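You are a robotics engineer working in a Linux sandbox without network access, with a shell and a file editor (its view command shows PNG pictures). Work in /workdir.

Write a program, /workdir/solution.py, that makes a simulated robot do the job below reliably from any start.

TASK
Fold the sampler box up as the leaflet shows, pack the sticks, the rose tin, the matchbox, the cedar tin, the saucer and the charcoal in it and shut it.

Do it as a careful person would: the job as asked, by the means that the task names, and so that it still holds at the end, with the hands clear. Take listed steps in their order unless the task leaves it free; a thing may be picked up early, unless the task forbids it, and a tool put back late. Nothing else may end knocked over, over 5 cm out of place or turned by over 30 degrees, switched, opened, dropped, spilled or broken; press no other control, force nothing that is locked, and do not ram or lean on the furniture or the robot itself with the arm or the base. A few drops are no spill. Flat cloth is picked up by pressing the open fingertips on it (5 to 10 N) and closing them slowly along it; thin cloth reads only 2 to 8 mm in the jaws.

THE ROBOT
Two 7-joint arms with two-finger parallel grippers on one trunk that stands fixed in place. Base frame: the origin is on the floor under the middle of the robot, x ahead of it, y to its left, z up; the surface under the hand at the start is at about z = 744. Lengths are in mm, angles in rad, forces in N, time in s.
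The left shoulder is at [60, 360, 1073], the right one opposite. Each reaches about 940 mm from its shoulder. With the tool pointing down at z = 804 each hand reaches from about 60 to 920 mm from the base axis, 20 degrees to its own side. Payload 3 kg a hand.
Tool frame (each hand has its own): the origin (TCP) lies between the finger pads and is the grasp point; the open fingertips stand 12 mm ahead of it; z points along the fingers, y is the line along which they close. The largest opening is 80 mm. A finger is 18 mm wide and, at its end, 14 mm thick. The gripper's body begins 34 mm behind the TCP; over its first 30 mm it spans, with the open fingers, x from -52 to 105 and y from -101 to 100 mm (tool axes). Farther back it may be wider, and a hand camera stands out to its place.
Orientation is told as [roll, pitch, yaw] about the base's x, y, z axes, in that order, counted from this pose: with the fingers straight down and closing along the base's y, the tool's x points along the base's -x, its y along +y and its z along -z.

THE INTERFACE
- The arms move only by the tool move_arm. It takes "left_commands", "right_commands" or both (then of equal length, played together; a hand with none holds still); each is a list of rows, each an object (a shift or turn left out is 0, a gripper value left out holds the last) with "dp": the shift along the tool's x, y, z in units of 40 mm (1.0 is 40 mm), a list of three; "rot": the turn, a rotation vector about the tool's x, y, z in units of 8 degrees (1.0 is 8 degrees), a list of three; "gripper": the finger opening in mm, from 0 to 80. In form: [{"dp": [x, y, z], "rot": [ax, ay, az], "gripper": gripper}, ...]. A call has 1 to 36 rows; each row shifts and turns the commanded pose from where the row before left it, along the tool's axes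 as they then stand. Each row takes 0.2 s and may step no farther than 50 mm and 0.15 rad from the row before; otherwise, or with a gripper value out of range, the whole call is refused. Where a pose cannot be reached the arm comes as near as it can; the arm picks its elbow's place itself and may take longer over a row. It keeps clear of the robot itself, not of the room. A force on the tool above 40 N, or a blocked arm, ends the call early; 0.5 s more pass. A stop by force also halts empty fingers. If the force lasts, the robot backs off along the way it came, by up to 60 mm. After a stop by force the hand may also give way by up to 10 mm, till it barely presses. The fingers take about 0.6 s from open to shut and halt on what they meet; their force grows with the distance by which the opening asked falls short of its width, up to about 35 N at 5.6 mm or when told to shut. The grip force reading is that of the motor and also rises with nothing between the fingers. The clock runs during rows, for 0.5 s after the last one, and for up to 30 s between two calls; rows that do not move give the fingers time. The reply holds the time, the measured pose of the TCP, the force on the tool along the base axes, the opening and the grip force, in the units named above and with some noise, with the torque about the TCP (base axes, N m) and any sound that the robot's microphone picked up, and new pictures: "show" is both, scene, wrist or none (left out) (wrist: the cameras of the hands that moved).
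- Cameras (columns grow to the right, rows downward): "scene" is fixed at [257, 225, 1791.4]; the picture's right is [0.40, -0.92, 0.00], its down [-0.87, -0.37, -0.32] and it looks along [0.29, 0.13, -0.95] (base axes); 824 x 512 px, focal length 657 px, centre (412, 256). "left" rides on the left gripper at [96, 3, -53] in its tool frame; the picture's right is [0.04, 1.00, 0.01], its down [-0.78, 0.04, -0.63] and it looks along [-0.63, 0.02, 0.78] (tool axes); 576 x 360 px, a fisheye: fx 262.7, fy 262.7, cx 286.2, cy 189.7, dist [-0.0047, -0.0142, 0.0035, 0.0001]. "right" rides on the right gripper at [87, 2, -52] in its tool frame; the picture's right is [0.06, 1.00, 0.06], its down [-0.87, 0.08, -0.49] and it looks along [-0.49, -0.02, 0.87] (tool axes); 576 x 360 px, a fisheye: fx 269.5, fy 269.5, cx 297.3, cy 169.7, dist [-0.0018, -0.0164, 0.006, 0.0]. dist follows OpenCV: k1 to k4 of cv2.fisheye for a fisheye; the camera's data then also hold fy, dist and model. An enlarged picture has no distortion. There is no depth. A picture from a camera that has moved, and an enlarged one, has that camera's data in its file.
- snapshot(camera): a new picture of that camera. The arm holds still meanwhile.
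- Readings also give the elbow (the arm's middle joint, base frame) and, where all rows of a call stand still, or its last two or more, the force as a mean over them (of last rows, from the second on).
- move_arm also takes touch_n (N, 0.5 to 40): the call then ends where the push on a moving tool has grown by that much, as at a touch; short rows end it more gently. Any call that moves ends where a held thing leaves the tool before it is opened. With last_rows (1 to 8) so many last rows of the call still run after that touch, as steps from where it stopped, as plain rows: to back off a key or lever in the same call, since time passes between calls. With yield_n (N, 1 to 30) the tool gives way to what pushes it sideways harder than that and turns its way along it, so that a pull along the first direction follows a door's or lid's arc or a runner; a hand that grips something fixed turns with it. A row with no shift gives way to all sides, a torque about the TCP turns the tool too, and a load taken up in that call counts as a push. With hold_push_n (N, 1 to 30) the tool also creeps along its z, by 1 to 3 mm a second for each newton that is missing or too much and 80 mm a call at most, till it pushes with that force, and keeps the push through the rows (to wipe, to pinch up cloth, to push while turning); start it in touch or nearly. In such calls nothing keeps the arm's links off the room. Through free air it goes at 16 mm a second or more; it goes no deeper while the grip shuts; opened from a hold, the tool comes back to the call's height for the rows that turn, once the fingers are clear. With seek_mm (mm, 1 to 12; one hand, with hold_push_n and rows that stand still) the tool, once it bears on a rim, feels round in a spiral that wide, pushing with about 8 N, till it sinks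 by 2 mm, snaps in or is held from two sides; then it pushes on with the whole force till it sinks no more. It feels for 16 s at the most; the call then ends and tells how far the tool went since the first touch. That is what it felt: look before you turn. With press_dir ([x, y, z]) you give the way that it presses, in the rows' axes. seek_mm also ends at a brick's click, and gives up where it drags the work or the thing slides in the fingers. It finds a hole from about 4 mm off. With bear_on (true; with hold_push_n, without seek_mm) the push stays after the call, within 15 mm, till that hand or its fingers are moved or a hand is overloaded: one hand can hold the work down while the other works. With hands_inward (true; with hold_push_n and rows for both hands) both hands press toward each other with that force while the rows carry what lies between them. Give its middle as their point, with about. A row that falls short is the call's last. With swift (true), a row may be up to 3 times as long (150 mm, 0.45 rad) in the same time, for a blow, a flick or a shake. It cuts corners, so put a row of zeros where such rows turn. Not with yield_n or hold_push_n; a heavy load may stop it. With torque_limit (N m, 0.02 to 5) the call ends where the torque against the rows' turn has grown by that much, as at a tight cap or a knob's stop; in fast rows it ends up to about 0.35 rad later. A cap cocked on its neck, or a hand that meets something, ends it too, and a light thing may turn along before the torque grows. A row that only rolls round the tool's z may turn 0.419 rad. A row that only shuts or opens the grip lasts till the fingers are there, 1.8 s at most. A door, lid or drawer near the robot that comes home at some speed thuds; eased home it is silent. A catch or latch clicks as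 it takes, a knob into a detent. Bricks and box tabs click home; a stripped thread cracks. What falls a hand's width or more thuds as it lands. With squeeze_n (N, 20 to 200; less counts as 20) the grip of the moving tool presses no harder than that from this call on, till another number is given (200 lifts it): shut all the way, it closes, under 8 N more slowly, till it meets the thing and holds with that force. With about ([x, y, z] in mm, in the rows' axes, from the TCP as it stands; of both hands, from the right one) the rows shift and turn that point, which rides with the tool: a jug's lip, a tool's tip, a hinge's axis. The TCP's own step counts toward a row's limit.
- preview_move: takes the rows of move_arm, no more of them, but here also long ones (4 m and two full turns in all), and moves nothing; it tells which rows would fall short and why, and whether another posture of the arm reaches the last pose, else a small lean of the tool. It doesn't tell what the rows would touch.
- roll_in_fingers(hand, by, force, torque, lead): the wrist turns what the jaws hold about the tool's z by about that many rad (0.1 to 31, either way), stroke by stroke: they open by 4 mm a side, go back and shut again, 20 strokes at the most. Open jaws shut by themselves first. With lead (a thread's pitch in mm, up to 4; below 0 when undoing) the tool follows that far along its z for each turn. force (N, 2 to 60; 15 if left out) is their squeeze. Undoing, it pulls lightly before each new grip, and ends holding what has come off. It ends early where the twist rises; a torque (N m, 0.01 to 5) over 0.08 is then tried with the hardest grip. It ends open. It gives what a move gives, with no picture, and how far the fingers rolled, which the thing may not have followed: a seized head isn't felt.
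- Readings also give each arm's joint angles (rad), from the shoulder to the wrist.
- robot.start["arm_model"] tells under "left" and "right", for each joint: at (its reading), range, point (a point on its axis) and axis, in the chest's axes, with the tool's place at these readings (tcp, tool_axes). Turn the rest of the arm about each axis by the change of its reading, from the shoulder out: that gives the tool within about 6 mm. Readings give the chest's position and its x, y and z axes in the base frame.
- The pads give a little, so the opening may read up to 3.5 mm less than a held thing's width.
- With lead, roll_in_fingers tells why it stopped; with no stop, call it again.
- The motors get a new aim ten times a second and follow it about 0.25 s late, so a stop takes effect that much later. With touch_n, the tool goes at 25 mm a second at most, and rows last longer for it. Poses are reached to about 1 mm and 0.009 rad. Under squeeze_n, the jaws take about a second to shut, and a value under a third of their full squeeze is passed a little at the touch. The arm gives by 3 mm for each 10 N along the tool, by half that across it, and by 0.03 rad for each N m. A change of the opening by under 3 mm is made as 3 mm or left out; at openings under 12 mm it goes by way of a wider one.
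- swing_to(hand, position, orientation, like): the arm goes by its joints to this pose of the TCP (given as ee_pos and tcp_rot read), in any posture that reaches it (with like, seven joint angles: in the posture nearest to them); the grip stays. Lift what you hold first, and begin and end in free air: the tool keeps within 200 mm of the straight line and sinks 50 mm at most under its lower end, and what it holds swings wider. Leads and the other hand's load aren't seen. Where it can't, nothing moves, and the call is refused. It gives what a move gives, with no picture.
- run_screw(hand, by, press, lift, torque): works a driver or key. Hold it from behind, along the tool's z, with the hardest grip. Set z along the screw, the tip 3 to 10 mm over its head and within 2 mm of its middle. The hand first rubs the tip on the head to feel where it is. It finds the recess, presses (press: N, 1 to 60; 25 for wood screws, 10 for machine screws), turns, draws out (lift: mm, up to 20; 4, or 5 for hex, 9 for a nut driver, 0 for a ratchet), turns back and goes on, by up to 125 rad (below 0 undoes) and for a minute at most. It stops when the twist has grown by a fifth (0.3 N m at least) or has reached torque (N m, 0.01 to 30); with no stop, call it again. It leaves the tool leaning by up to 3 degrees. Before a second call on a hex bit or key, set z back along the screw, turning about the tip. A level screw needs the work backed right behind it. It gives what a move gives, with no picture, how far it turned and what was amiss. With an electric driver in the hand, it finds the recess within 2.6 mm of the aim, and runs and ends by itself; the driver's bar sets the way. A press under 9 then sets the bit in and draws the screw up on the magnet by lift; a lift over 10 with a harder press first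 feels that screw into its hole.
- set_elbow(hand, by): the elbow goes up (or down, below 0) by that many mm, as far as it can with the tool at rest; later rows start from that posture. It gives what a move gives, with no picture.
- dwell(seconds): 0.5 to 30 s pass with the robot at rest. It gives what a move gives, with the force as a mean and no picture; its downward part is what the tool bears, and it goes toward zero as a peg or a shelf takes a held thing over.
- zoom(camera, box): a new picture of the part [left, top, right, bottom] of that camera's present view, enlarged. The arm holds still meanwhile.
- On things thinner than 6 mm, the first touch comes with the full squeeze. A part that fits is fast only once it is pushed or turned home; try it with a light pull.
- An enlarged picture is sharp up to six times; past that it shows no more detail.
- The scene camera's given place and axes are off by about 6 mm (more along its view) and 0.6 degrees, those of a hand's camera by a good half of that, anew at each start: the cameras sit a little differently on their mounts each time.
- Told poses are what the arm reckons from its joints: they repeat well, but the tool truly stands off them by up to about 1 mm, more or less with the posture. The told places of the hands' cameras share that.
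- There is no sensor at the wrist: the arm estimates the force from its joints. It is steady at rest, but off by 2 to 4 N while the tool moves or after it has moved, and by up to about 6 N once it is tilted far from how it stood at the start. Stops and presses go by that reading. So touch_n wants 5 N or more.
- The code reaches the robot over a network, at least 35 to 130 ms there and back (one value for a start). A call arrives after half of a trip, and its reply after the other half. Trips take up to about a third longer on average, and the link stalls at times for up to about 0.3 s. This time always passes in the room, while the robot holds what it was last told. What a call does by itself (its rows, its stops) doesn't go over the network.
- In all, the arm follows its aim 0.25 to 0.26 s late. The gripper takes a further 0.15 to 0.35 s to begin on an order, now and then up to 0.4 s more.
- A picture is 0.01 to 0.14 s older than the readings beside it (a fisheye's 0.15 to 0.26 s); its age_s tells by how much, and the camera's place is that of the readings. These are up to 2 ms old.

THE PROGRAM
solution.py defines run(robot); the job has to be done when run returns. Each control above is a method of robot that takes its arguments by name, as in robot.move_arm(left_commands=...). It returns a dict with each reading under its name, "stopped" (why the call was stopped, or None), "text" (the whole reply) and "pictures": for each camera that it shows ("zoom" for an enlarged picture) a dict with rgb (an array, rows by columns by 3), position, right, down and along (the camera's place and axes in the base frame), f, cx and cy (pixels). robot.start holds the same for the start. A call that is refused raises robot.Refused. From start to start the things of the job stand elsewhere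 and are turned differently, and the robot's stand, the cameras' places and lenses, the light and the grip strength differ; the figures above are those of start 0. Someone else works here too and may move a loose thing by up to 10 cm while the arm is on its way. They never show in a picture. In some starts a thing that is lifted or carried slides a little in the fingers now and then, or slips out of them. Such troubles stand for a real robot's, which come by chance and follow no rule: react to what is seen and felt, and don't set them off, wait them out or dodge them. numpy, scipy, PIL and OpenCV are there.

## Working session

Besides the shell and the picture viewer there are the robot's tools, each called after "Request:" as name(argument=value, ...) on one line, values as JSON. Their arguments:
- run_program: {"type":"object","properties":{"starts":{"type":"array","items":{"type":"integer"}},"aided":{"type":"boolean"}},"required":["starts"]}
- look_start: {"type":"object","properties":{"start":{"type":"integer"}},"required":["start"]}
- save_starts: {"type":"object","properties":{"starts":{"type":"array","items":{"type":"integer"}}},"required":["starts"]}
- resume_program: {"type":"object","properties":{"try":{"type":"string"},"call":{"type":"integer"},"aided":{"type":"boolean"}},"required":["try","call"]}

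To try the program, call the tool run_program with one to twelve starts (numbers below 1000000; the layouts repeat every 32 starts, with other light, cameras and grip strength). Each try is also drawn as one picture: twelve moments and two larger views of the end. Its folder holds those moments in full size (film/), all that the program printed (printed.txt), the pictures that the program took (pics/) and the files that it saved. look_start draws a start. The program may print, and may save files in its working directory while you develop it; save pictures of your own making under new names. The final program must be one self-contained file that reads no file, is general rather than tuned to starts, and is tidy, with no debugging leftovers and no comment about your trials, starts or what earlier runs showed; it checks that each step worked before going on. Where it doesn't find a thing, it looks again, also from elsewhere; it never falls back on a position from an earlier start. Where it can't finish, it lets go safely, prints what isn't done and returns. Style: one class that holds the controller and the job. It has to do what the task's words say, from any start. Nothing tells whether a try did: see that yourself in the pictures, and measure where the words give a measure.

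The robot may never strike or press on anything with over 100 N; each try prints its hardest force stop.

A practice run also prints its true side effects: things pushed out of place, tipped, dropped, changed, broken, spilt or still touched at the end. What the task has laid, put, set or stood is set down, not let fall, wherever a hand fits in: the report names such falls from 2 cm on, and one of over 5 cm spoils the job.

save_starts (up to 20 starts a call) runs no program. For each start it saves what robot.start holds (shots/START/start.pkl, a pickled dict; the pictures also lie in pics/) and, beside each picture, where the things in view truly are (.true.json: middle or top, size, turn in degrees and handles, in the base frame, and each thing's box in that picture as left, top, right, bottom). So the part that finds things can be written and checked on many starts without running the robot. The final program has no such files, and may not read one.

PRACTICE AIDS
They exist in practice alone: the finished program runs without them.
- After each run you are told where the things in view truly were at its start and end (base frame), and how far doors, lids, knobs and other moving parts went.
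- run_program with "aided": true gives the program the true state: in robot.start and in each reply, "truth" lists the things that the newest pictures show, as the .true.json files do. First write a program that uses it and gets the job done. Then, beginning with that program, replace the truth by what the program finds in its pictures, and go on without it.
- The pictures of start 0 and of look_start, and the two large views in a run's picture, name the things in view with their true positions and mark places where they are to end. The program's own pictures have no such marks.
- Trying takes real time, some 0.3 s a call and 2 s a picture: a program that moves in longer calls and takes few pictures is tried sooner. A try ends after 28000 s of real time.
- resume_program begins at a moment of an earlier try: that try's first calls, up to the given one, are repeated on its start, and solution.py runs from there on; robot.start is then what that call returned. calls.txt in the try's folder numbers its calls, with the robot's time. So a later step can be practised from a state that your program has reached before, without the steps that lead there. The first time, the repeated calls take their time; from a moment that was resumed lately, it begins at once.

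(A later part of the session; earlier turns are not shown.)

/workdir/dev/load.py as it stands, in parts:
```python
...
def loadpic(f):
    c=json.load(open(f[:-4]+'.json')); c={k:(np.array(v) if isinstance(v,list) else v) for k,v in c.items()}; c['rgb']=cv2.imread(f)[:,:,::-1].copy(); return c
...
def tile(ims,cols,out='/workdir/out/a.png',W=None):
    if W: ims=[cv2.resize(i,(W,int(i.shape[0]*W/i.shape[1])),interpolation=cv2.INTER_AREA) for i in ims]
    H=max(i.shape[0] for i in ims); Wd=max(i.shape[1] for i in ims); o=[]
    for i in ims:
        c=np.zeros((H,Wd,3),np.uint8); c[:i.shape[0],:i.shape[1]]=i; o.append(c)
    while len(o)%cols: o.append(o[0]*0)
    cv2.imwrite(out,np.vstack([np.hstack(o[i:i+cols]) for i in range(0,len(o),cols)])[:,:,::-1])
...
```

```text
truly, parts that move: sampler box back wall turns from 90 (shut) to 0 (open) degrees: -0 at the start, -2.4 to 90.5 on the way, 87.6 at the end; sampler box left side turns from 90 (shut) to 0 (open) degrees: 0 at the start, 0 to 134 on the way, 89.6 at the end; sampler box left back ear turns from 90 (shut) to 0 (open) degrees: 0 at the start, 0 to 90.9 on the way, 89.6 at the end; sampler box right side turns from 90 (shut) to 0 (open) degrees: 0 at the start, 0 to 134.2 on the way, 89.6 at the end; sampler box right back ear turns from 90 (shut) to 0 (open) degrees: 0 at the start, -0.3 to 90.5 on the way, 89.5 at the end; sampler box front wall turns from 90 (shut) to 0 (open) degrees: -0 at the start, -0 to 90.9 on the way, 89.4 at the end; sampler box lid turns from 90 (shut) to 0 (open) degrees: 0 at the start, 0 to 94.7 on the way, 94.7 at the end; sampler box left front ear turns from 90 (shut) to 0 (open) degrees: -0 at the start, -0 to 107.3 on the way, 89.6 at the end

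start 359: the program ran to its end; ended at 788 s after 520 calls; force stops 0; side effects: none; picture: runs/105_start359/film.png
truly, at the start (base frame, mm): sampler box middle [612.0, 166.0, 746.0], turned 9.0 degrees; sticks middle [548.0, -98.0, 754.0], turned 85.0 degrees; sampler box inside top [612.0, 168.0, 747.0], turned 9.0 degrees; rose tin middle [783.0, -182.0, 755.0], turned 83.0 degrees; matchbox middle [911.0, -209.0, 752.0], turned 67.0 degrees; cedar tin middle [681.0, -279.0, 755.0], turned -88.0 degrees; saucer middle [640.0, -82.0, 753.0], turned -61.0 degrees; charcoal middle [711.0, -87.0, 754.0], turned 95.0 degrees; sampler box left side middle [503.0, 148.0, 746.0], turned to 0.0 degrees (shut 90.0, open 0.0); sampler box left back ear middle [485.0, 258.0, 746.0], turned to 0.0 degrees (shut 90.0, open 0.0); sampler box left front ear middle [521.0, 37.0, 746.0], turned to -0.0 degrees (shut 90.0, open 0.0); sampler box back wall middle [595.0, 276.0, 746.0], turned to -0.0 degrees (shut 90.0, open 0.0); sampler box front wall middle [630.0, 56.0, 746.0], turned to -0.0 degrees (shut 90.0, open 0.0); sampler box wall top middle [634.0, 29.0, 746.0], turned to -0.0 degrees (shut 90.0, open 0.0); sampler box inner wall middle [639.0, 2.0, 746.0], turned to 0.0 degrees (shut 90.0, open 0.0); sampler box left lid wing middle [478.0, 368.0, 746.0], turned to 0.0 degrees (shut 90.0, open 0.0)
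truly, at the end (base frame, mm): sampler box middle [608.0, 102.0, 746.0], turned 9.0 degrees; yellow leaf bowl middle [579.0, 690.0, 759.0], turned -33.0 degrees; sampler box left front ear middle [564.0, 11.0, 771.0], turned to 89.6 degrees (shut 90.0, open 0.0); pink leaf bowl middle [652.0, 735.0, 759.0], turned -153.0 degrees; sampler box wall top middle [621.0, 19.0, 795.0], turned to 88.5 degrees (shut 90.0, open 0.0); sampler box front wall middle [621.0, 16.0, 770.0], turned to 89.4 degrees (shut 90.0, open 0.0); sampler box inner wall middle [620.0, 23.0, 771.0], turned to 90.7 degrees (shut 90.0, open 0.0); blue pond dish middle [577.0, 839.0, 759.0], turned -81.0 degrees; sampler box left side middle [522.0, 89.0, 770.0], turned to 89.6 degrees (shut 90.0, open 0.0); sampler box left lid wing middle [527.0, 94.0, 772.0], turned to 92.6 degrees (shut 90.0, open 0.0)
truly, parts that move: sampler box left side turns from 90 (shut) to 0 (open) degrees: 0 at the start, 0 to 133.5 on the way, 89.6 at the end; sampler box left back ear turns from 90 (shut) to 0 (open) degrees: 0 at the start, 0 to 91.2 on the way, 89.5 at the end; sampler box left front ear turns from 90 (shut) to 0 (open) degrees: -0 at the start, -0 to 107.8 on the way, 89.6 at the end; sampler box back wall turns from 90 (shut) to 0 (open) degrees: -0 at the start, -2.5 to 90.5 on the way, 87.6 at the end; sampler box front wall turns from 90 (shut) to 0 (open) degrees: -0 at the start, -0 to 90.9 on the way, 89.4 at the end; sampler box wall top turns from 90 (shut) to 0 (open) degrees: -0 at the start, -0 to 98.9 on the way, 88.5 at the end; sampler box inner wall turns from 90 (shut) to 0 (open) degrees: 0 at the start, 0 to 108.4 on the way, 90.7 at the end; sampler box left lid wing turns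 from 90 (shut) to 0 (open) degrees: 0 at the start, 0 to 172 on the way, 92.6 at the end

start 361: the program ran to its end; ended at 712 s after 460 calls; force stops 0; side effects: none; picture: runs/105_start361/film.png
truly, at the start (base frame, mm): sampler box middle [525.0, -27.0, 747.0], turned 8.0 degrees; sticks middle [404.0, -314.0, 755.0], turned 143.0 degrees; sampler box inside top [525.0, -25.0, 748.0], turned 8.0 degrees; rose tin middle [652.0, -306.0, 756.0], turned -127.0 degrees; matchbox middle [519.0, -284.0, 753.0], turned 70.0 degrees; cedar tin middle [501.0, -432.0, 756.0], turned -30.0 degrees; saucer middle [560.0, -361.0, 753.0], turned 144.0 degrees; charcoal middle [610.0, -452.0, 755.0], turned 124.0 degrees; box leaflet middle [784.0, -33.0, 878.0], turned -98.0 degrees; sampler box right back ear middle [620.0, 98.0, 747.0], turned to 0.0 degrees (shut 90.0, open 0.0); sampler box right side middle [635.0, -12.0, 747.0], turned to 0.0 degrees (shut 90.0, open 0.0); sampler box back wall middle [510.0, 83.0, 747.0], turned to -0.0 degrees (shut 90.0, open 0.0); sampler box right lid wing middle [596.0, 205.0, 747.0], turned to 0.0 degrees (shut 90.0, open 0.0); sampler box right front ear middle [650.0, -124.0, 747.0], turned to -0.0 degrees (shut 90.0, open 0.0); sampler box lid middle [496.0, 188.0, 747.0], turned to 0.0 degrees (shut 90.0, open 0.0); sampler box front wall middle [540.0, -137.0, 747.0], turned to -0.0 degrees (shut 90.0, open 0.0)
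truly, at the end (base frame, mm): sampler box middle [455.0, -42.0, 747.0], turned -8.0 degrees; sampler box inside top [455.0, -41.0, 748.0], turned -8.0 degrees; sampler box wall top middle [443.0, -125.0, 796.0], turned to 89.7 degrees (shut 90.0, open 0.0); sampler box front wall middle [443.0, -128.0, 771.0], turned to 89.4 degrees (shut 90.0, open 0.0); sampler box inner wall middle [443.0, -121.0, 772.0], turned to 89.5 degrees (shut 90.0, open 0.0); sampler box left front ear middle [386.0, -117.0, 771.0], turned to 89.6 degrees (shut 90.0, open 0.0); sampler box lid middle [456.0, -35.0, 792.0], turned to 94.7 degrees (shut 90.0, open 0.0); sampler box right side middle [540.0, -54.0, 771.0], turned to 89.6 degrees (shut 90.0, open 0.0); sampler box left side middle [369.0, -30.0, 771.0], turned to 89.6 degrees (shut 90.0, open 0.0); sampler box left lid wing middle [375.0, -26.0, 773.0], turned to 93.8 degrees (shut 90.0, open 0.0); pink leaf bowl middle [691.0, 495.0, 760.0], turned -133.0 degrees; sampler box back wall middle [467.0, 45.0, 771.0], turned to 87.6 degrees (shut 90.0, open 0.0); sampler box left back ear middle [408.0, 49.0, 771.0], turned to 89.5 degrees (shut 90.0, open 0.0)
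truly, parts that move: sampler box right back ear turns from 90 (shut) to 0 (open) degrees: 0 at the start, 0 to 90.4 on the way, 89.5 at the end; sampler box right side turns from 90 (shut) to 0 (open) degrees: 0 at the start, 0 to 133.9 on the way, 89.6 at the end; sampler box back wall turns from 90 (shut) to 0 (open) degrees: -0 at the start, -2.5 to 90.5 on the way, 87.6 at the end; sampler box right lid wing turns from 90 (shut) to 0 (open) degrees: 0 at the start, 0 to 172 on the way, 92.9 at the end; sampler box right front ear turns from 90 (shut) to 0 (open) degrees: -0 at the start, -0.1 to 93.1 on the way, 89.6 at the end; sampler box lid turns from 90 (shut) to 0 (open) degrees: 0 at the start, -3.4 to 94.7 on the way, 94.7 at the end; sampler box front wall turns from 90 (shut) to 0 (open) degrees: -0 at the start, -0 to 90.7 on the way, 89.4 at the end; sampler box left lid wing turns from 90 (shut) to 0 (open) degrees: 0 at the start, 0 to 172 on the way, 93.8 at the end

start 363: the program ran to its end; ended at 777 s after 522 calls; force stops 0; side effects: none; picture: runs/105_start363/film.png
truly, at the start (base frame, mm): sampler box middle [621.0, -13.0, 734.0], turned -3.0 degrees; sticks middle [783.0, -223.0, 742.0], turned -158.0 degrees; sampler box inside top [621.0, -11.0, 735.0], turned -3.0 degrees; rose tin middle [922.0, -255.0, 743.0], turned 74.0 degrees; matchbox middle [821.0, -277.0, 740.0], turned -173.0 degrees; cedar tin middle [622.0, -259.0, 743.0], turned -8.0 degrees; saucer middle [890.0, -364.0, 740.0], turned 156.0 degrees; charcoal middle [698.0, -417.0, 742.0], turned 179.0 degrees; sampler box back wall middle [627.0, 98.0, 734.0], turned to -0.0 degrees (shut 90.0, open 0.0); sampler box left side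 middle [510.0, -7.0, 734.0], turned to 0.0 degrees (shut 90.0, open 0.0); sampler box left back ear middle [516.0, 103.0, 734.0], turned to 0.0 degrees (shut 90.0, open 0.0); sampler box right side middle [732.0, -18.0, 734.0], turned to 0.0 degrees (shut 90.0, open 0.0); sampler box right back ear middle [738.0, 92.0, 734.0], turned to 0.0 degrees (shut 90.0, open 0.0); box leaflet middle [879.0, 51.0, 865.0], turned -88.0 degrees; sampler box front wall middle [616.0, -124.0, 734.0], turned to -0.0 degrees (shut 90.0, open 0.0); sampler box lid middle [632.0, 204.0, 734.0], turned to 0.0 degrees (shut 90.0, open 0.0)
truly, at the end (base frame, mm): sampler box left front ear middle [501.0, -108.0, 758.0], turned to 89.6 degrees (shut 90.0, open 0.0); sampler box wall top middle [558.0, -105.0, 783.0], turned to 87.5 degrees (shut 90.0, open 0.0); yellow leaf bowl middle [600.0, 541.0, 747.0], turned -72.0 degrees; sampler box front wall middle [558.0, -109.0, 758.0], turned to 89.4 degrees (shut 90.0, open 0.0); sampler box inner wall middle [558.0, -102.0, 759.0], turned to 91.7 degrees (shut 90.0, open 0.0); sampler box left side middle [468.0, -26.0, 758.0], turned to 89.6 degrees (shut 90.0, open 0.0); sampler box left lid wing middle [473.0, -21.0, 760.0], turned to 93.0 degrees (shut 90.0, open 0.0); sampler box lid middle [554.0, -15.0, 779.0], turned to 94.7 degrees (shut 90.0, open 0.0); pink leaf bowl middle [685.0, 546.0, 747.0], turned -122.0 degrees; sampler box right side middle [641.0, -18.0, 758.0], turned to 89.6 degrees (shut 90.0, open 0.0); sampler box left back ear middle [492.0, 59.0, 758.0], turned to 89.6 degrees (shut 90.0, open 0.0); sampler box back wall middle [551.0, 66.0, 758.0], turned to 87.6 degrees (shut 90.0, open 0.0)
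truly, parts that move: sampler box back wall turns from 90 (shut) to 0 (open) degrees: -0 at the start, -2.5 to 90.5 on the way, 87.6 at the end; sampler box left side turns from 90 (shut) to 0 (open) degrees: 0 at the start, 0 to 131.7 on the way, 89.6 at the end; sampler box left back ear turns from 90 (shut) to 0 (open) degrees: 0 at the start, 0 to 90.4 on the way, 89.6 at the end; sampler box right side turns from 90 (shut) to 0 (open) degrees: 0 at the start, 0 to 135 on the way, 89.6 at the end; sampler box right back ear turns from 90 (shut) to 0 (open) degrees: 0 at the start, -0.9 to 90.1 on the way, 89.6 at the end; sampler box front wall turns from 90 (shut) to 0 (open) degrees: -0 at the start, -0 to 90.8 on the way, 89.4 at the end; sampler box lid turns from 90 (shut) to 0 (open) degrees: 0 at the start, 0 to 94.7 on the way, 94.7 at the end; sampler box left lid wing turns from 90 (shut) to 0 (open) degrees: 0 at the start, 0 to 172 on the way, 93 at the end

start 367: the program ran to its end; ended at 715 s after 484 calls; force stops 0; side effects: none; picture: runs/105_start367/film.png
truly, at the start (base frame, mm): sampler box middle [522.0, 9.0, 742.0], turned 12.0 degrees; sticks middle [549.0, -387.0, 751.0], turned -143.0 degrees; sampler box inside top [521.0, 10.0, 744.0], turned 12.0 degrees; rose tin middle [735.0, -283.0, 752.0], turned -99.0 degrees; matchbox middle [829.0, -279.0, 749.0], turned 18.0 degrees; cedar tin middle [673.0, -336.0, 752.0], turned 109.0 degrees; saucer middle [506.0, -232.0, 749.0], turned 64.0 degrees; charcoal middle [646.0, -223.0, 751.0], turned -26.0 degrees; sampler box back wall middle [499.0, 118.0, 742.0], turned to -0.0 degrees (shut 90.0, open 0.0); sampler box right back ear middle [607.0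, 140.0, 742.0], turned to 0.0 degrees (shut 90.0, open 0.0); sampler box right side middle [630.0, 32.0, 742.0], turned to 0.0 degrees (shut 90.0, open 0.0); sampler box lid middle [476.0, 221.0, 742.0], turned to -0.0 degrees (shut 90.0, open 0.0); sampler box right lid wing middle [575.0, 246.0, 742.0], turned to 0.0 degrees (shut 90.0, open 0.0); sampler box left back ear middle [390.0, 94.0, 742.0], turned to 0.0 degrees (shut 90.0, open 0.0); sampler box left side middle [413.0, -14.0, 742.0], turned to -0.0 degrees (shut 90.0, open 0.0); sampler box front wall middle [545.0, -100.0, 742.0], turned to -0.0 degrees (shut 90.0, open 0.0)
truly, at the end (base frame, mm): sampler box inside top [501.0, 9.0, 744.0], turned 2.0 degrees; yellow leaf bowl middle [551.0, 563.0, 756.0], turned -72.0 degrees; sampler box wall top middle [505.0, -76.0, 792.0], turned to 86.9 degrees (shut 90.0, open 0.0); sampler box left front ear middle [447.0, -78.0, 767.0], turned to 89.6 degrees (shut 90.0, open 0.0); sampler box front wall middle [505.0, -79.0, 767.0], turned to 89.4 degrees (shut 90.0, open 0.0); sampler box inner wall middle [504.0, -72.0, 768.0], turned to 92.2 degrees (shut 90.0, open 0.0); pink leaf bowl middle [636.0, 568.0, 756.0], turned -122.0 degrees; sampler box lid middle [501.0, 15.0, 788.0], turned to 94.7 degrees (shut 90.0, open 0.0); sampler box left side middle [415.0, 4.0, 767.0], turned to 89.6 degrees (shut 90.0, open 0.0); sampler box left lid wing middle [420.0, 9.0, 769.0], turned to 92.7 degrees (shut 90.0, open 0.0); sampler box right side middle [588.0, 11.0, 767.0], turned to 89.6 degrees (shut 90.0, open 0.0); sampler box left back ear middle [439.0, 88.0, 767.0], turned to 89.6 degrees (shut 90.0, open 0.0); sampler box back wall middle [497.0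, 95.0, 767.0], turned to 87.6 degrees (shut 90.0, open 0.0)
truly, parts that move: sampler box back wall turns from 90 (shut) to 0 (open) degrees: -0 at the start, -2.5 to 90.5 on the way, 87.6 at the end; sampler box right back ear turns from 90 (shut) to 0 (open) degrees: 0 at the start, -0.4 to 90.1 on the way, 89.5 at the end; sampler box right side turns from 90 (shut) to 0 (open) degrees: 0 at the start, 0 to 134.1 on the way, 89.6 at the end; sampler box lid turns from 90 (shut) to 0 (open) degrees: -0 at the start, -0 to 94.8 on the way, 94.7 at the end; sampler box right lid wing turns from 90 (shut) to 0 (open) degrees: 0 at the start, 0 to 172 on the way, 93.3 at the end; sampler box left back ear turns from 90 (shut) to 0 (open) degrees: 0 at the start, 0 to 91.5 on the way, 89.6 at the end; sampler box left side turns from 90 (shut) to 0 (open) degrees: -0 at the start, -0 to 133.6 on the way, 89.6 at the end; sampler box front wall turns from 90 (shut) to 0 (open) degrees: -0 at the start, -0 to 90.6 on the way, 89.4 at the end

start 373: the program ran to its end; ended at 799 s after 490 calls; force stops 0; side effects: none; picture: runs/105_start373/film.png
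truly, at the start (base frame, mm): sampler box middle [635.0, -20.0, 747.0], turned -4.0 degrees; sticks middle [550.0, -409.0, 756.0], turned -29.0 degrees; sampler box inside top [635.0, -18.0, 749.0], turned -4.0 degrees; rose tin middle [682.0, -443.0, 757.0], turned 38.0 degrees; matchbox middle [483.0, -472.0, 754.0], turned -109.0 degrees; cedar tin middle [712.0, -346.0, 757.0], turned 123.0 degrees; saucer middle [565.0, -300.0, 754.0], turned -157.0 degrees; charcoal middle [839.0, -440.0, 756.0], turned 105.0 degrees; sampler box back wall middle [643.0, 91.0, 747.0], turned to -0.0 degrees (shut 90.0, open 0.0); sampler box left side middle [524.0, -12.0, 747.0], turned to 0.0 degrees (shut 90.0, open 0.0); sampler box left back ear middle [532.0, 99.0, 747.0], turned to 0.0 degrees (shut 90.0, open 0.0); sampler box right side middle [746.0, -27.0, 747.0], turned to 0.0 degrees (shut 90.0, open 0.0); sampler box right back ear middle [754.0, 83.0, 747.0], turned to 0.0 degrees (shut 90.0, open 0.0); box leaflet middle [881.0, -90.0, 879.0], turned -99.0 degrees; sampler box front wall middle [627.0, -131.0, 747.0], turned to -0.0 degrees (shut 90.0, open 0.0); sampler box lid middle [650.0, 197.0, 747.0], turned to 0.0 degrees (shut 90.0, open 0.0)
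truly, at the end (base frame, mm): sampler box wall top middle [538.0, -172.0, 797.0], turned to 88.1 degrees (shut 90.0, open 0.0); sampler box left front ear middle [481.0, -162.0, 772.0], turned to 89.6 degrees (shut 90.0, open 0.0); sampler box front wall middle [537.0, -175.0, 772.0], turned to 89.4 degrees (shut 90.0, open 0.0); sampler box inner wall middle [538.0, -168.0, 773.0], turned to 91.1 degrees (shut 90.0, open 0.0); sampler box left side middle [466.0, -75.0, 772.0], turned to 89.6 degrees (shut 90.0, open 0.0); sampler box lid middle [552.0, -82.0, 793.0], turned to 94.7 degrees (shut 90.0, open 0.0); sampler box left lid wing middle [472.0, -72.0, 774.0], turned to 93.1 degrees (shut 90.0, open 0.0); green leaf bowl middle [625.0, 468.0, 761.0], turned -119.0 degrees; sampler box right side middle [637.0, -103.0, 772.0], turned to 89.6 degrees (shut 90.0, open 0.0); sampler box left back ear middle [506.0, 3.0, 772.0], turned to 89.6 degrees (shut 90.0, open 0.0); sampler box back wall middle [565.0, -3.0, 772.0], turned to 87.6 degrees (shut 90.0, open 0.0); yellow leaf bowl middle [717.0, 453.0, 761.0], turned -84.0 degrees
truly, parts that move: sampler box back wall turns from 90 (shut) to 0 (open) degrees: -0 at the start, -2.4 to 90.5 on the way, 87.6 at the end; sampler box left side turns from 90 (shut) to 0 (open) degrees: 0 at the start, 0 to 133.3 on the way, 89.6 at the end; sampler box left back ear turns from 90 (shut) to 0 (open) degrees: 0 at the start, 0 to 91.3 on the way, 89.6 at the end; sampler box right side turns from 90 (shut) to 0 (open) degrees: 0 at the start, 0 to 134.7 on the way, 89.6 at the end; sampler box right back ear turns from 90 (shut) to 0 (open) degrees: 0 at the start, -0.6 to 90.3 on the way, 89.6 at the end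; sampler box front wall turns from 90 (shut) to 0 (open) degrees: -0 at the start, -0 to 90.7 on the way, 89.4 at the end; sampler box lid turns from 90 (shut) to 0 (open) degrees: 0 at the start, 0 to 94.7 on the way, 94.7 at the end; sampler box left lid wing turns from 90 (shut) to 0 (open) degrees: 0 at the start, 0 to 172 on the way, 93.1 at the end
pack the rose tin: the rose tin is not between the fingers

start 378: the program ran to its end; ended at 990 s after 608 calls; force stops 4, the hardest at 54 N; side effects: sampler lid is still touched; picture: runs/105_start378/film.png
truly, at the start (base frame, mm): sampler box middle [436.0, 41.0, 749.0], turned 2.0 degrees; sticks middle [383.0, -363.0, 757.0], turned -40.0 degrees; sampler box inside top [436.0, 42.0, 750.0], turned 2.0 degrees; rose tin middle [510.0, -340.0, 758.0], turned -89.0 degrees; matchbox middle [466.0, -223.0, 755.0], turned 39.0 degrees; cedar tin middle [555.0, -204.0, 758.0], turned 1.0 degrees; saucer middle [597.0, -315.0, 755.0], turned 170.0 degrees; charcoal middle [369.0, -209.0, 757.0], turned -75.0 degrees; box leaflet middle [707.0, 49.0, 880.0], turned -89.0 degrees; sampler box right side middle [547.0, 44.0, 749.0], turned to 0.0 degrees (shut 90.0, open 0.0); sampler box right front ear middle [550.0, -68.0, 749.0], turned to -0.0 degrees (shut 90.0, open 0.0); sampler box right back ear middle [543.0, 155.0, 749.0], turned to 0.0 degrees (shut 90.0, open 0.0); sampler box front wall middle [439.0, -71.0, 749.0], turned to -0.0 degrees (shut 90.0, open 0.0); sampler box wall top middle [440.0, -99.0, 749.0], turned to -0.0 degrees (shut 90.0, open 0.0); sampler box inner wall middle [441.0, -126.0, 749.0], turned to 0.0 degrees (shut 90.0, open 0.0); sampler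 box back wall middle [432.0, 152.0, 749.0], turned to -0.0 degrees (shut 90.0, open 0.0)
truly, at the end (base frame, mm): sampler box middle [488.0, -43.0, 749.0], turned -3.0 degrees; sticks middle [483.0, -18.0, 760.0], turned 2.0 degrees; rose tin middle [426.0, -58.0, 761.0], turned -132.0 degrees; saucer middle [457.0, -95.0, 758.0], turned 161.0 degrees; sampler box lid middle [493.0, 34.0, 836.0], turned to 99.3 degrees (shut 90.0, open 0.0); sampler box right lid wing middle [570.0, 13.0, 827.0], turned to 102.5 degrees (shut 90.0, open 0.0); sampler box lid flap middle [489.0, -38.0, 897.0], turned to 56.3 degrees (shut 90.0, open 0.0); sampler box back wall middle [494.0, 65.0, 761.0], turned to 30.3 degrees (shut 90.0, open 0.0); sampler box left lid wing middle [413.0, 22.0, 827.0], turned to 100.3 degrees (shut 90.0, open 0.0); sampler box wall top middle [484.0, -126.0, 798.0], turned to 90.3 degrees (shut 90.0, open 0.0); sampler box right back ear middle [567.0, 11.0, 773.0], turned to 156.6 degrees (shut 90.0, open 0.0); sampler box front wall middle [483.0, -129.0, 773.0], turned to 89.4 degrees (shut 90.0, open 0.0); sampler box inner wall middle [484.0, -122.0, 773.0], turned to 88.9 degrees (shut 90.0, open 0.0); sampler box left back ear middle [414.0, 19.0, 773.0], turned to 159.8 degrees (shut 90.0, open 0.0); sampler box right side middle [575.0, -47.0, 773.0], turned to 89.2 degrees (shut 90.0, open 0.0); sampler box left side middle [402.0, -38.0, 773.0], turned to 89.2 degrees (shut 90.0, open 0.0)
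truly, parts that move: sampler box right side turns from 90 (shut) to 0 (open) degrees: 0 at the start, 0 to 132.9 on the way, 89.2 at the end; sampler box right front ear turns from 90 (shut) to 0 (open) degrees: -0 at the start, -0.1 to 109.5 on the way, 89.6 at the end; sampler box right back ear turns from 90 (shut) to 0 (open) degrees: 0 at the start, 0 to 169.3 on the way, 156.6 at the end; sampler box front wall turns from 90 (shut) to 0 (open) degrees: -0 at the start, -0 to 91.3 on the way, 89.4 at the end; sampler box wall top turns from 90 (shut) to 0 (open) degrees: -0 at the start, -0 to 98.7 on the way, 90.3 at the end; sampler box inner wall turns from 90 (shut) to 0 (open) degrees: 0 at the start, 0 to 110.4 on the way, 88.9 at the end; sampler box back wall turns from 90 (shut) to 0 (open) degrees: -0 at the start, -2.4 to 90.5 on the way, 30.3 at the end; sampler box lid turns from 90 (shut) to 0 (open) degrees: 0 at the start, 0 to 127.1 on the way, 99.3 at the end
pack the rose tin: a finger met something beside the rose tin
shut the lid: the lid does not stay shut
shut the lid: stopped in row 13 (left hand): the force on the tool passed its limit at 54 N (the readings are from after the stop); the commanded pose is now the measured one
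shut the lid: stopped in row 11 (left hand): the force on the tool passed its limit at 49 N (the readings are from after the stop); the commanded pose is now the measured one
shut the lid: stopped in row 11 (left hand): the force on the tool passed its limit at 44 N (the readings are from after the stop); the commanded pose is now the measured one
shut the lid: stopped in row 2 (left hand): the force on the tool passed its limit at 42 N (the readings are from after the stop); the commanded pose is now the measured one
Not done: shut the lid.
```

```bash
cd /workdir; ls runs/105_start378 runs/105_start378/pics | head -30; ls runs/105_start378/pics | wc -l; sed -n 75,119p runs/105_start371/calls.txt | cut -c1-260
```

```text
runs/105_start378:
calls.txt
film
film.png
pics
printed.txt
solution.py

runs/105_start378/pics:
000_left.json
000_left.png
000_right.json
000_right.png
000_scene.json
000_scene.png
001_left.json
001_left.png
002_right.json
002_right.png
003_scene.json
003_scene.png
008_left.json
008_left.png
009_right.json
009_right.png
014_left.json
014_left.png
015_right.json
015_right.png
021_left.json
320
75 130.4 s move_arm
76 131.4 s move_arm
77 134.6 s swing_to
78 136.4 s move_arm
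79 139.9 s move_arm
80 143.1 s move_arm
81 143.2 s snapshot
82 143.3 s snapshot
83 146.5 s move_arm
84 146.6 s snapshot
85 146.7 s snapshot
86 149.2 s move_arm
87 151.2 s move_arm
88 153.0 s move_arm
89 155.0 s move_arm
90 155.1 s snapshot
91 155.2 s snapshot
92 156.6 s move_arm
93 158.4 s swing_to
94 159.8 s move_arm
95 159.9 s snapshot
96 160.0 s snapshot
97 162.6 s move_arm
98 164.8 s move_arm
99 166.6 s move_arm
100 168.6 s move_arm
101 168.7 s snapshot
102 168.9 s snapshot
103 171.4 s move_arm
104 171.5 s snapshot
105 171.7 s snapshot
106 173.6 s move_arm
107 175.4 s move_arm
108 176.8 s move_arm
109 178.8 s move_arm
110 180.4 s dwell
111 181.4 s move_arm
112 183.0 s dwell
113 184.0 s move_arm
114 185.6 s dwell
115 186.6 s move_arm
116 188.2 s dwell
117 189.2 s move_arm
118 190.8 s dwell
119 191.8 s move_arm
```

View /workdir/runs/105_start378/film.png

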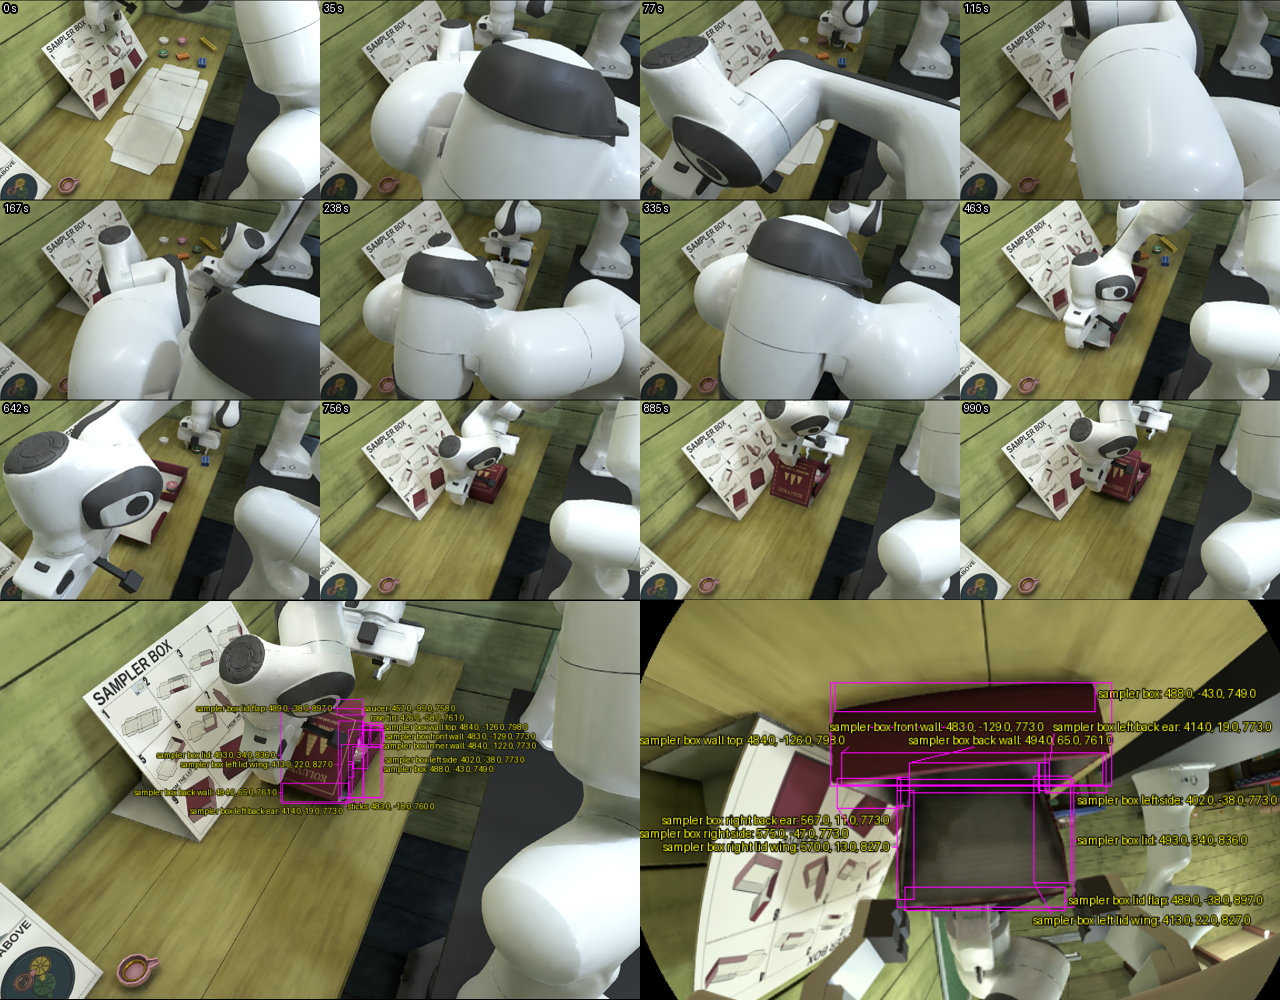

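```bash
cd /workdir && ls runs/105_start378/pics/*.png | tail -52 | xargs -n1 basename | tr '\n' ' '; awk '$2>735 && $2<830' runs/105_start378/calls.txt | tr '\n' ';'; cat dev/load.py
```

```text
437_right.png 439_right.png 447_right.png 448_right.png 452_right.png 457_right.png 459_right.png 461_right.png 469_right.png 470_right.png 474_right.png 478_right.png 480_right.png 483_right.png 491_right.png 492_right.png 496_right.png 500_right.png 502_right.png 504_right.png 513_right.png 514_right.png 520_left.png 521_right.png 529_left.png 530_right.png 535_left.png 536_right.png 544_left.png 545_right.png 550_left.png 551_right.png 560_left.png 562_right.png 568_left.png 569_right.png 585_left.png 586_right.png 590_left.png 591_right.png 597_left.png 598_right.png 614_left.png 615_right.png 621_left.png 622_right.png 638_left.png 639_right.png 645_left.png 646_right.png 654_left.png 655_right.png 477 736.7 s move_arm;478 741.3 s move_arm;479 742.5 s move_arm;480 742.5 s snapshot;481 742.7 s snapshot;482 745.1 s move_arm;483 746.3 s move_arm;484 747.7 s move_arm;485 748.9 s move_arm;486 749.0 s snapshot;487 749.1 s snapshot;488 752.6 s move_arm;489 756.2 s move_arm;490 757.2 s move_arm;491 759.2 s move_arm;492 762.1 s move_arm;493 764.5 s move_arm;494 764.6 s snapshot;495 764.7 s snapshot;496 766.9 s move_arm;497 774.7 s move_arm;498 775.7 s move_arm;499 777.7 s move_arm;500 777.8 s snapshot;501 777.9 s snapshot;502 780.5 s dwell;503 782.3 s move_arm;504 784.1 s move_arm;505 785.5 s move_arm;506 788.4 s swing_to;507 790.0 s move_arm;508 794.5 s swing_to;509 795.9 s move_arm;510 796.0 s snapshot;511 796.2 s snapshot;512 803.8 s swing_to;513 806.7 s swing_to;514 807.9 s move_arm;515 810.8 s swing_to;516 812.4 s move_arm;517 812.5 s snapshot;518 812.6 s snapshot;519 814.2 s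 move_arm;520 816.0 s move_arm;521 820.0 s move_arm;522 821.4 s move_arm;523 822.9 s move_arm;524 826.2 s move_arm;525 827.8 s dwell;526 829.6 s move_arm;import glob, pickle, json, time, sys, os
_s=''.join(open(_f).read() for _f in sorted(glob.glob('/workdir/src/*.py'))); open('/tmp/all.py','w').write(_s); exec(compile(_s,'/tmp/all.py','exec'))
np.set_printoptions(suppress=True, precision=1, linewidth=200)
def shot(n):
    st=pickle.load(open(f'/workdir/shots/{n}/start.pkl','rb')); T={}
    for c in ('scene','left','right'):
        for t in json.load(open(f'/workdir/shots/{n}/pics/000_{c}.true.json'))['things']: T[t['name']]=t
    return st,T
def loadpic(f):
    c=json.load(open(f[:-4]+'.json')); c={k:(np.array(v) if isinstance(v,list) else v) for k,v in c.items()}; c['rgb']=cv2.imread(f)[:,:,::-1].copy(); return c
def truebox(T):
    b=T['sampler box']; return flat_box(b['centre'][0],b['centre'][1],(b['centre'][2]-1.5+b['foot_top_z'][0]+b['foot_top_z'][1]-3)/3,b['yaw'])
def tile(ims,cols,out='/workdir/out/a.png',W=None):
    if W: ims=[cv2.resize(i,(W,int(i.shape[0]*W/i.shape[1])),interpolation=cv2.INTER_AREA) for i in ims]
    H=max(i.shape[0] for i in ims); Wd=max(i.shape[1] for i in ims); o=[]
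    for i in ims:
        c=np.zeros((H,Wd,3),np.uint8); c[:i.shape[0],:i.shape[1]]=i; o.append(c)
    while len(o)%cols: o.append(o[0]*0)
    cv2.imwrite(out,np.vstack([np.hstack(o[i:i+cols]) for i in range(0,len(o),cols)])[:,:,::-1])
def mkview(c,name,box,blockers=()):
    white=palette_of(c,box,list(blockers),[vec(0,.03),vec(.12,.28)])
    return dict(c,name=name,materials=materials(c['rgb'],white),brightness=c['rgb'][...,1:].astype(np.float32).mean(2),blockers=list(blockers))
def draw(view,box,err,k=2):
    cam=corrected(view,err); im=cv2.resize(view['rgb'],None,fx=k,fy=k,interpolation=cv2.INTER_CUBIC)
    ids,px,nr,kind=expected_edges(cam,box,view['blockers']); off=seek_edges(view,px,nr,kind,np.full(len(px),3.))
    for p,o,q in zip(px,off,kind): cv2.circle(im,tuple(np.int32(((p+.5)*k-.5)*16).tolist()),24,((0,255,0) if not q else (0,255,255)) if abs(o)<2 else (0,0,255),-1,shift=4)
    return im
```

```bash
cd /workdir && dev/py <<'EOF'
from load import *
d='/workdir/runs/105_start378/pics/'
ims=[]
for n in '514_right 520_left 521_right 529_left 530_right 535_left 536_right 544_left 545_right 550_left 551_right 560_left'.split():
    im=loadpic(d+n+'.png')['rgb']; cv2.putText(im,n,(4,14),0,.5,(255,255,0),1); ims.append(im)
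tile(ims,3)
EOF
```

```text
(no output)
```

View /workdir/out/a.png

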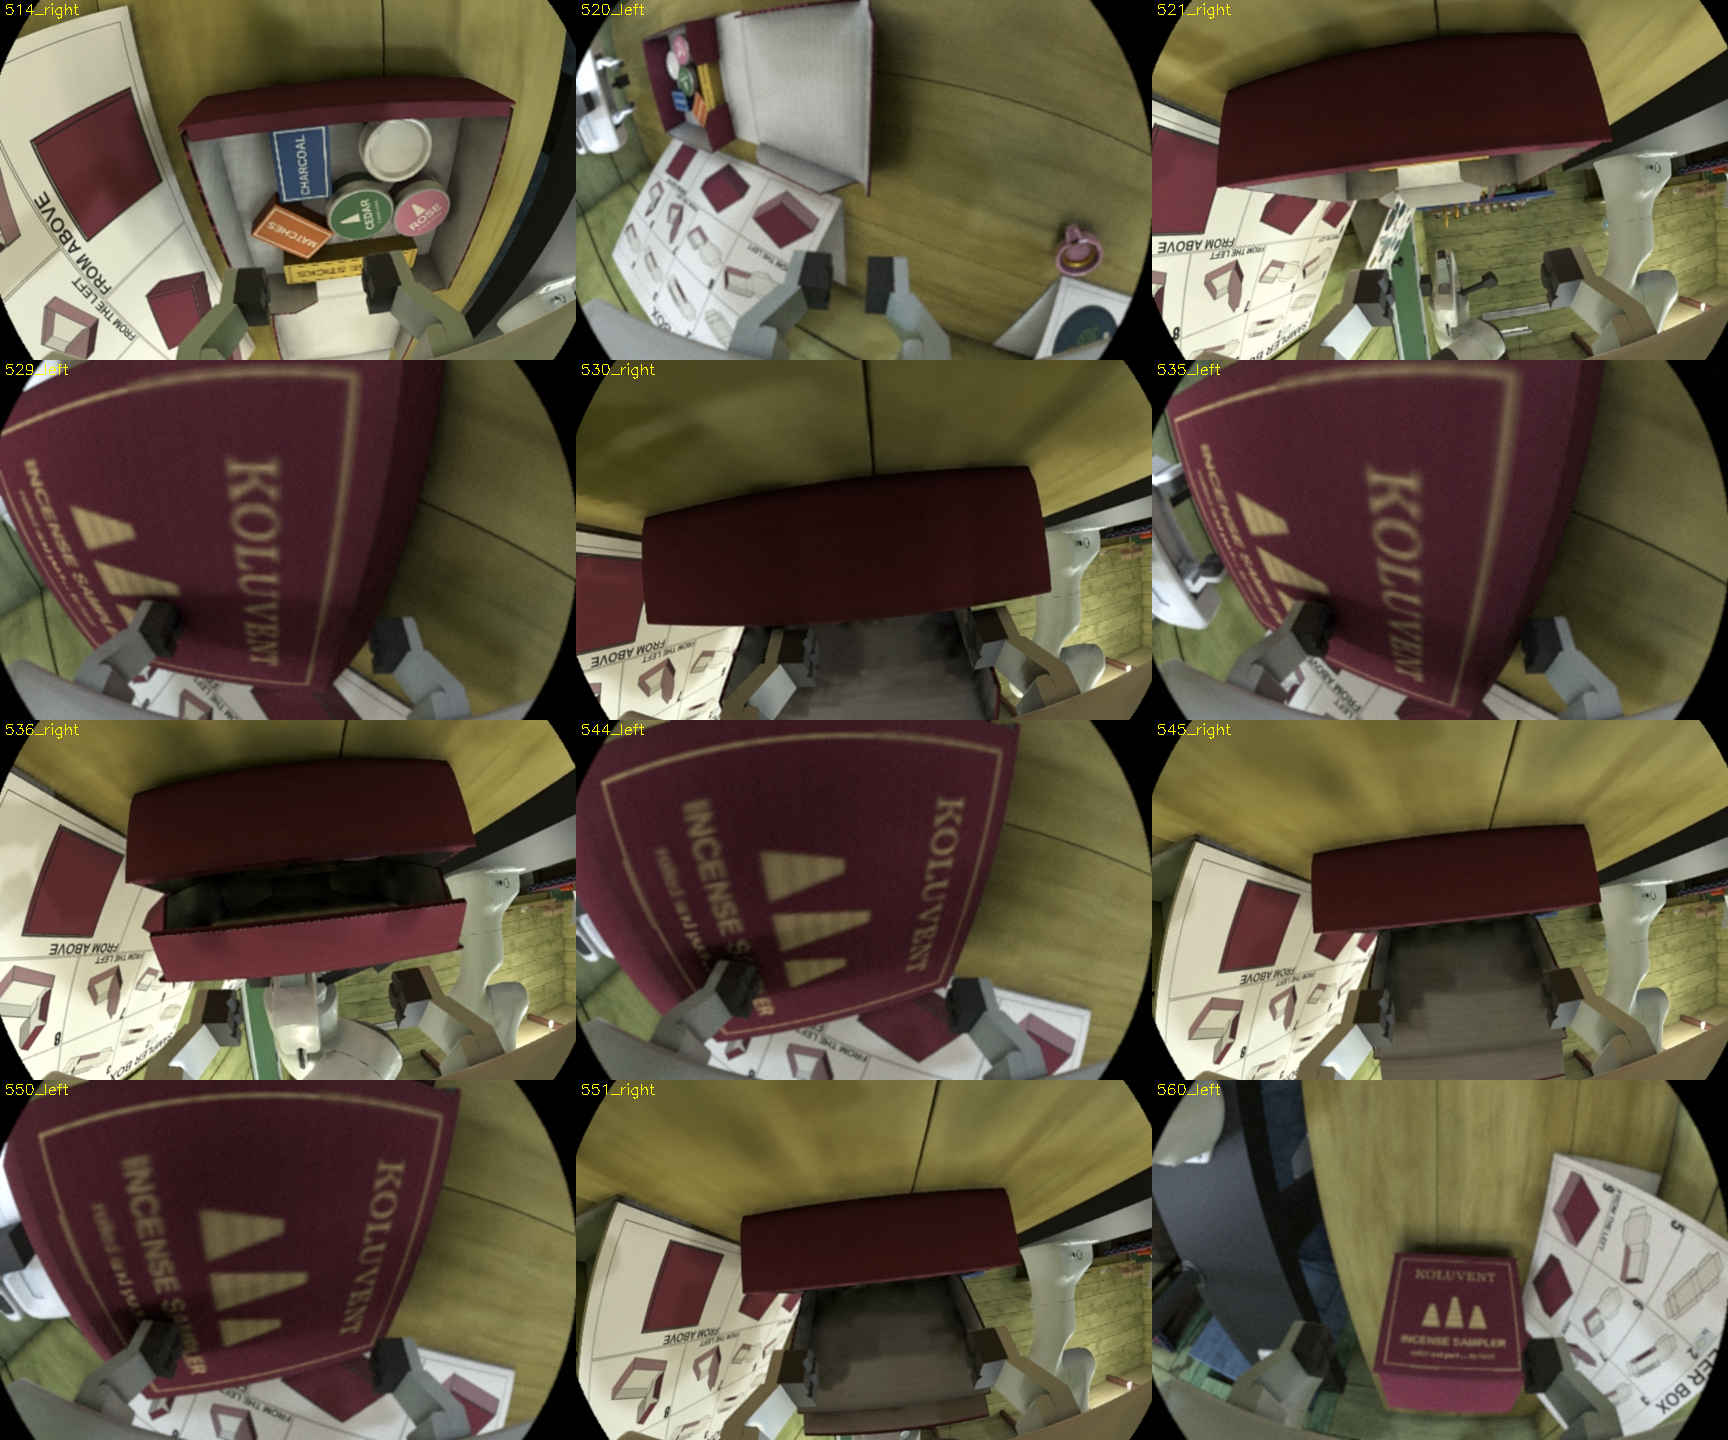

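```bash
cd /workdir && MF=1 dev/build
```

```text
(no output)
```

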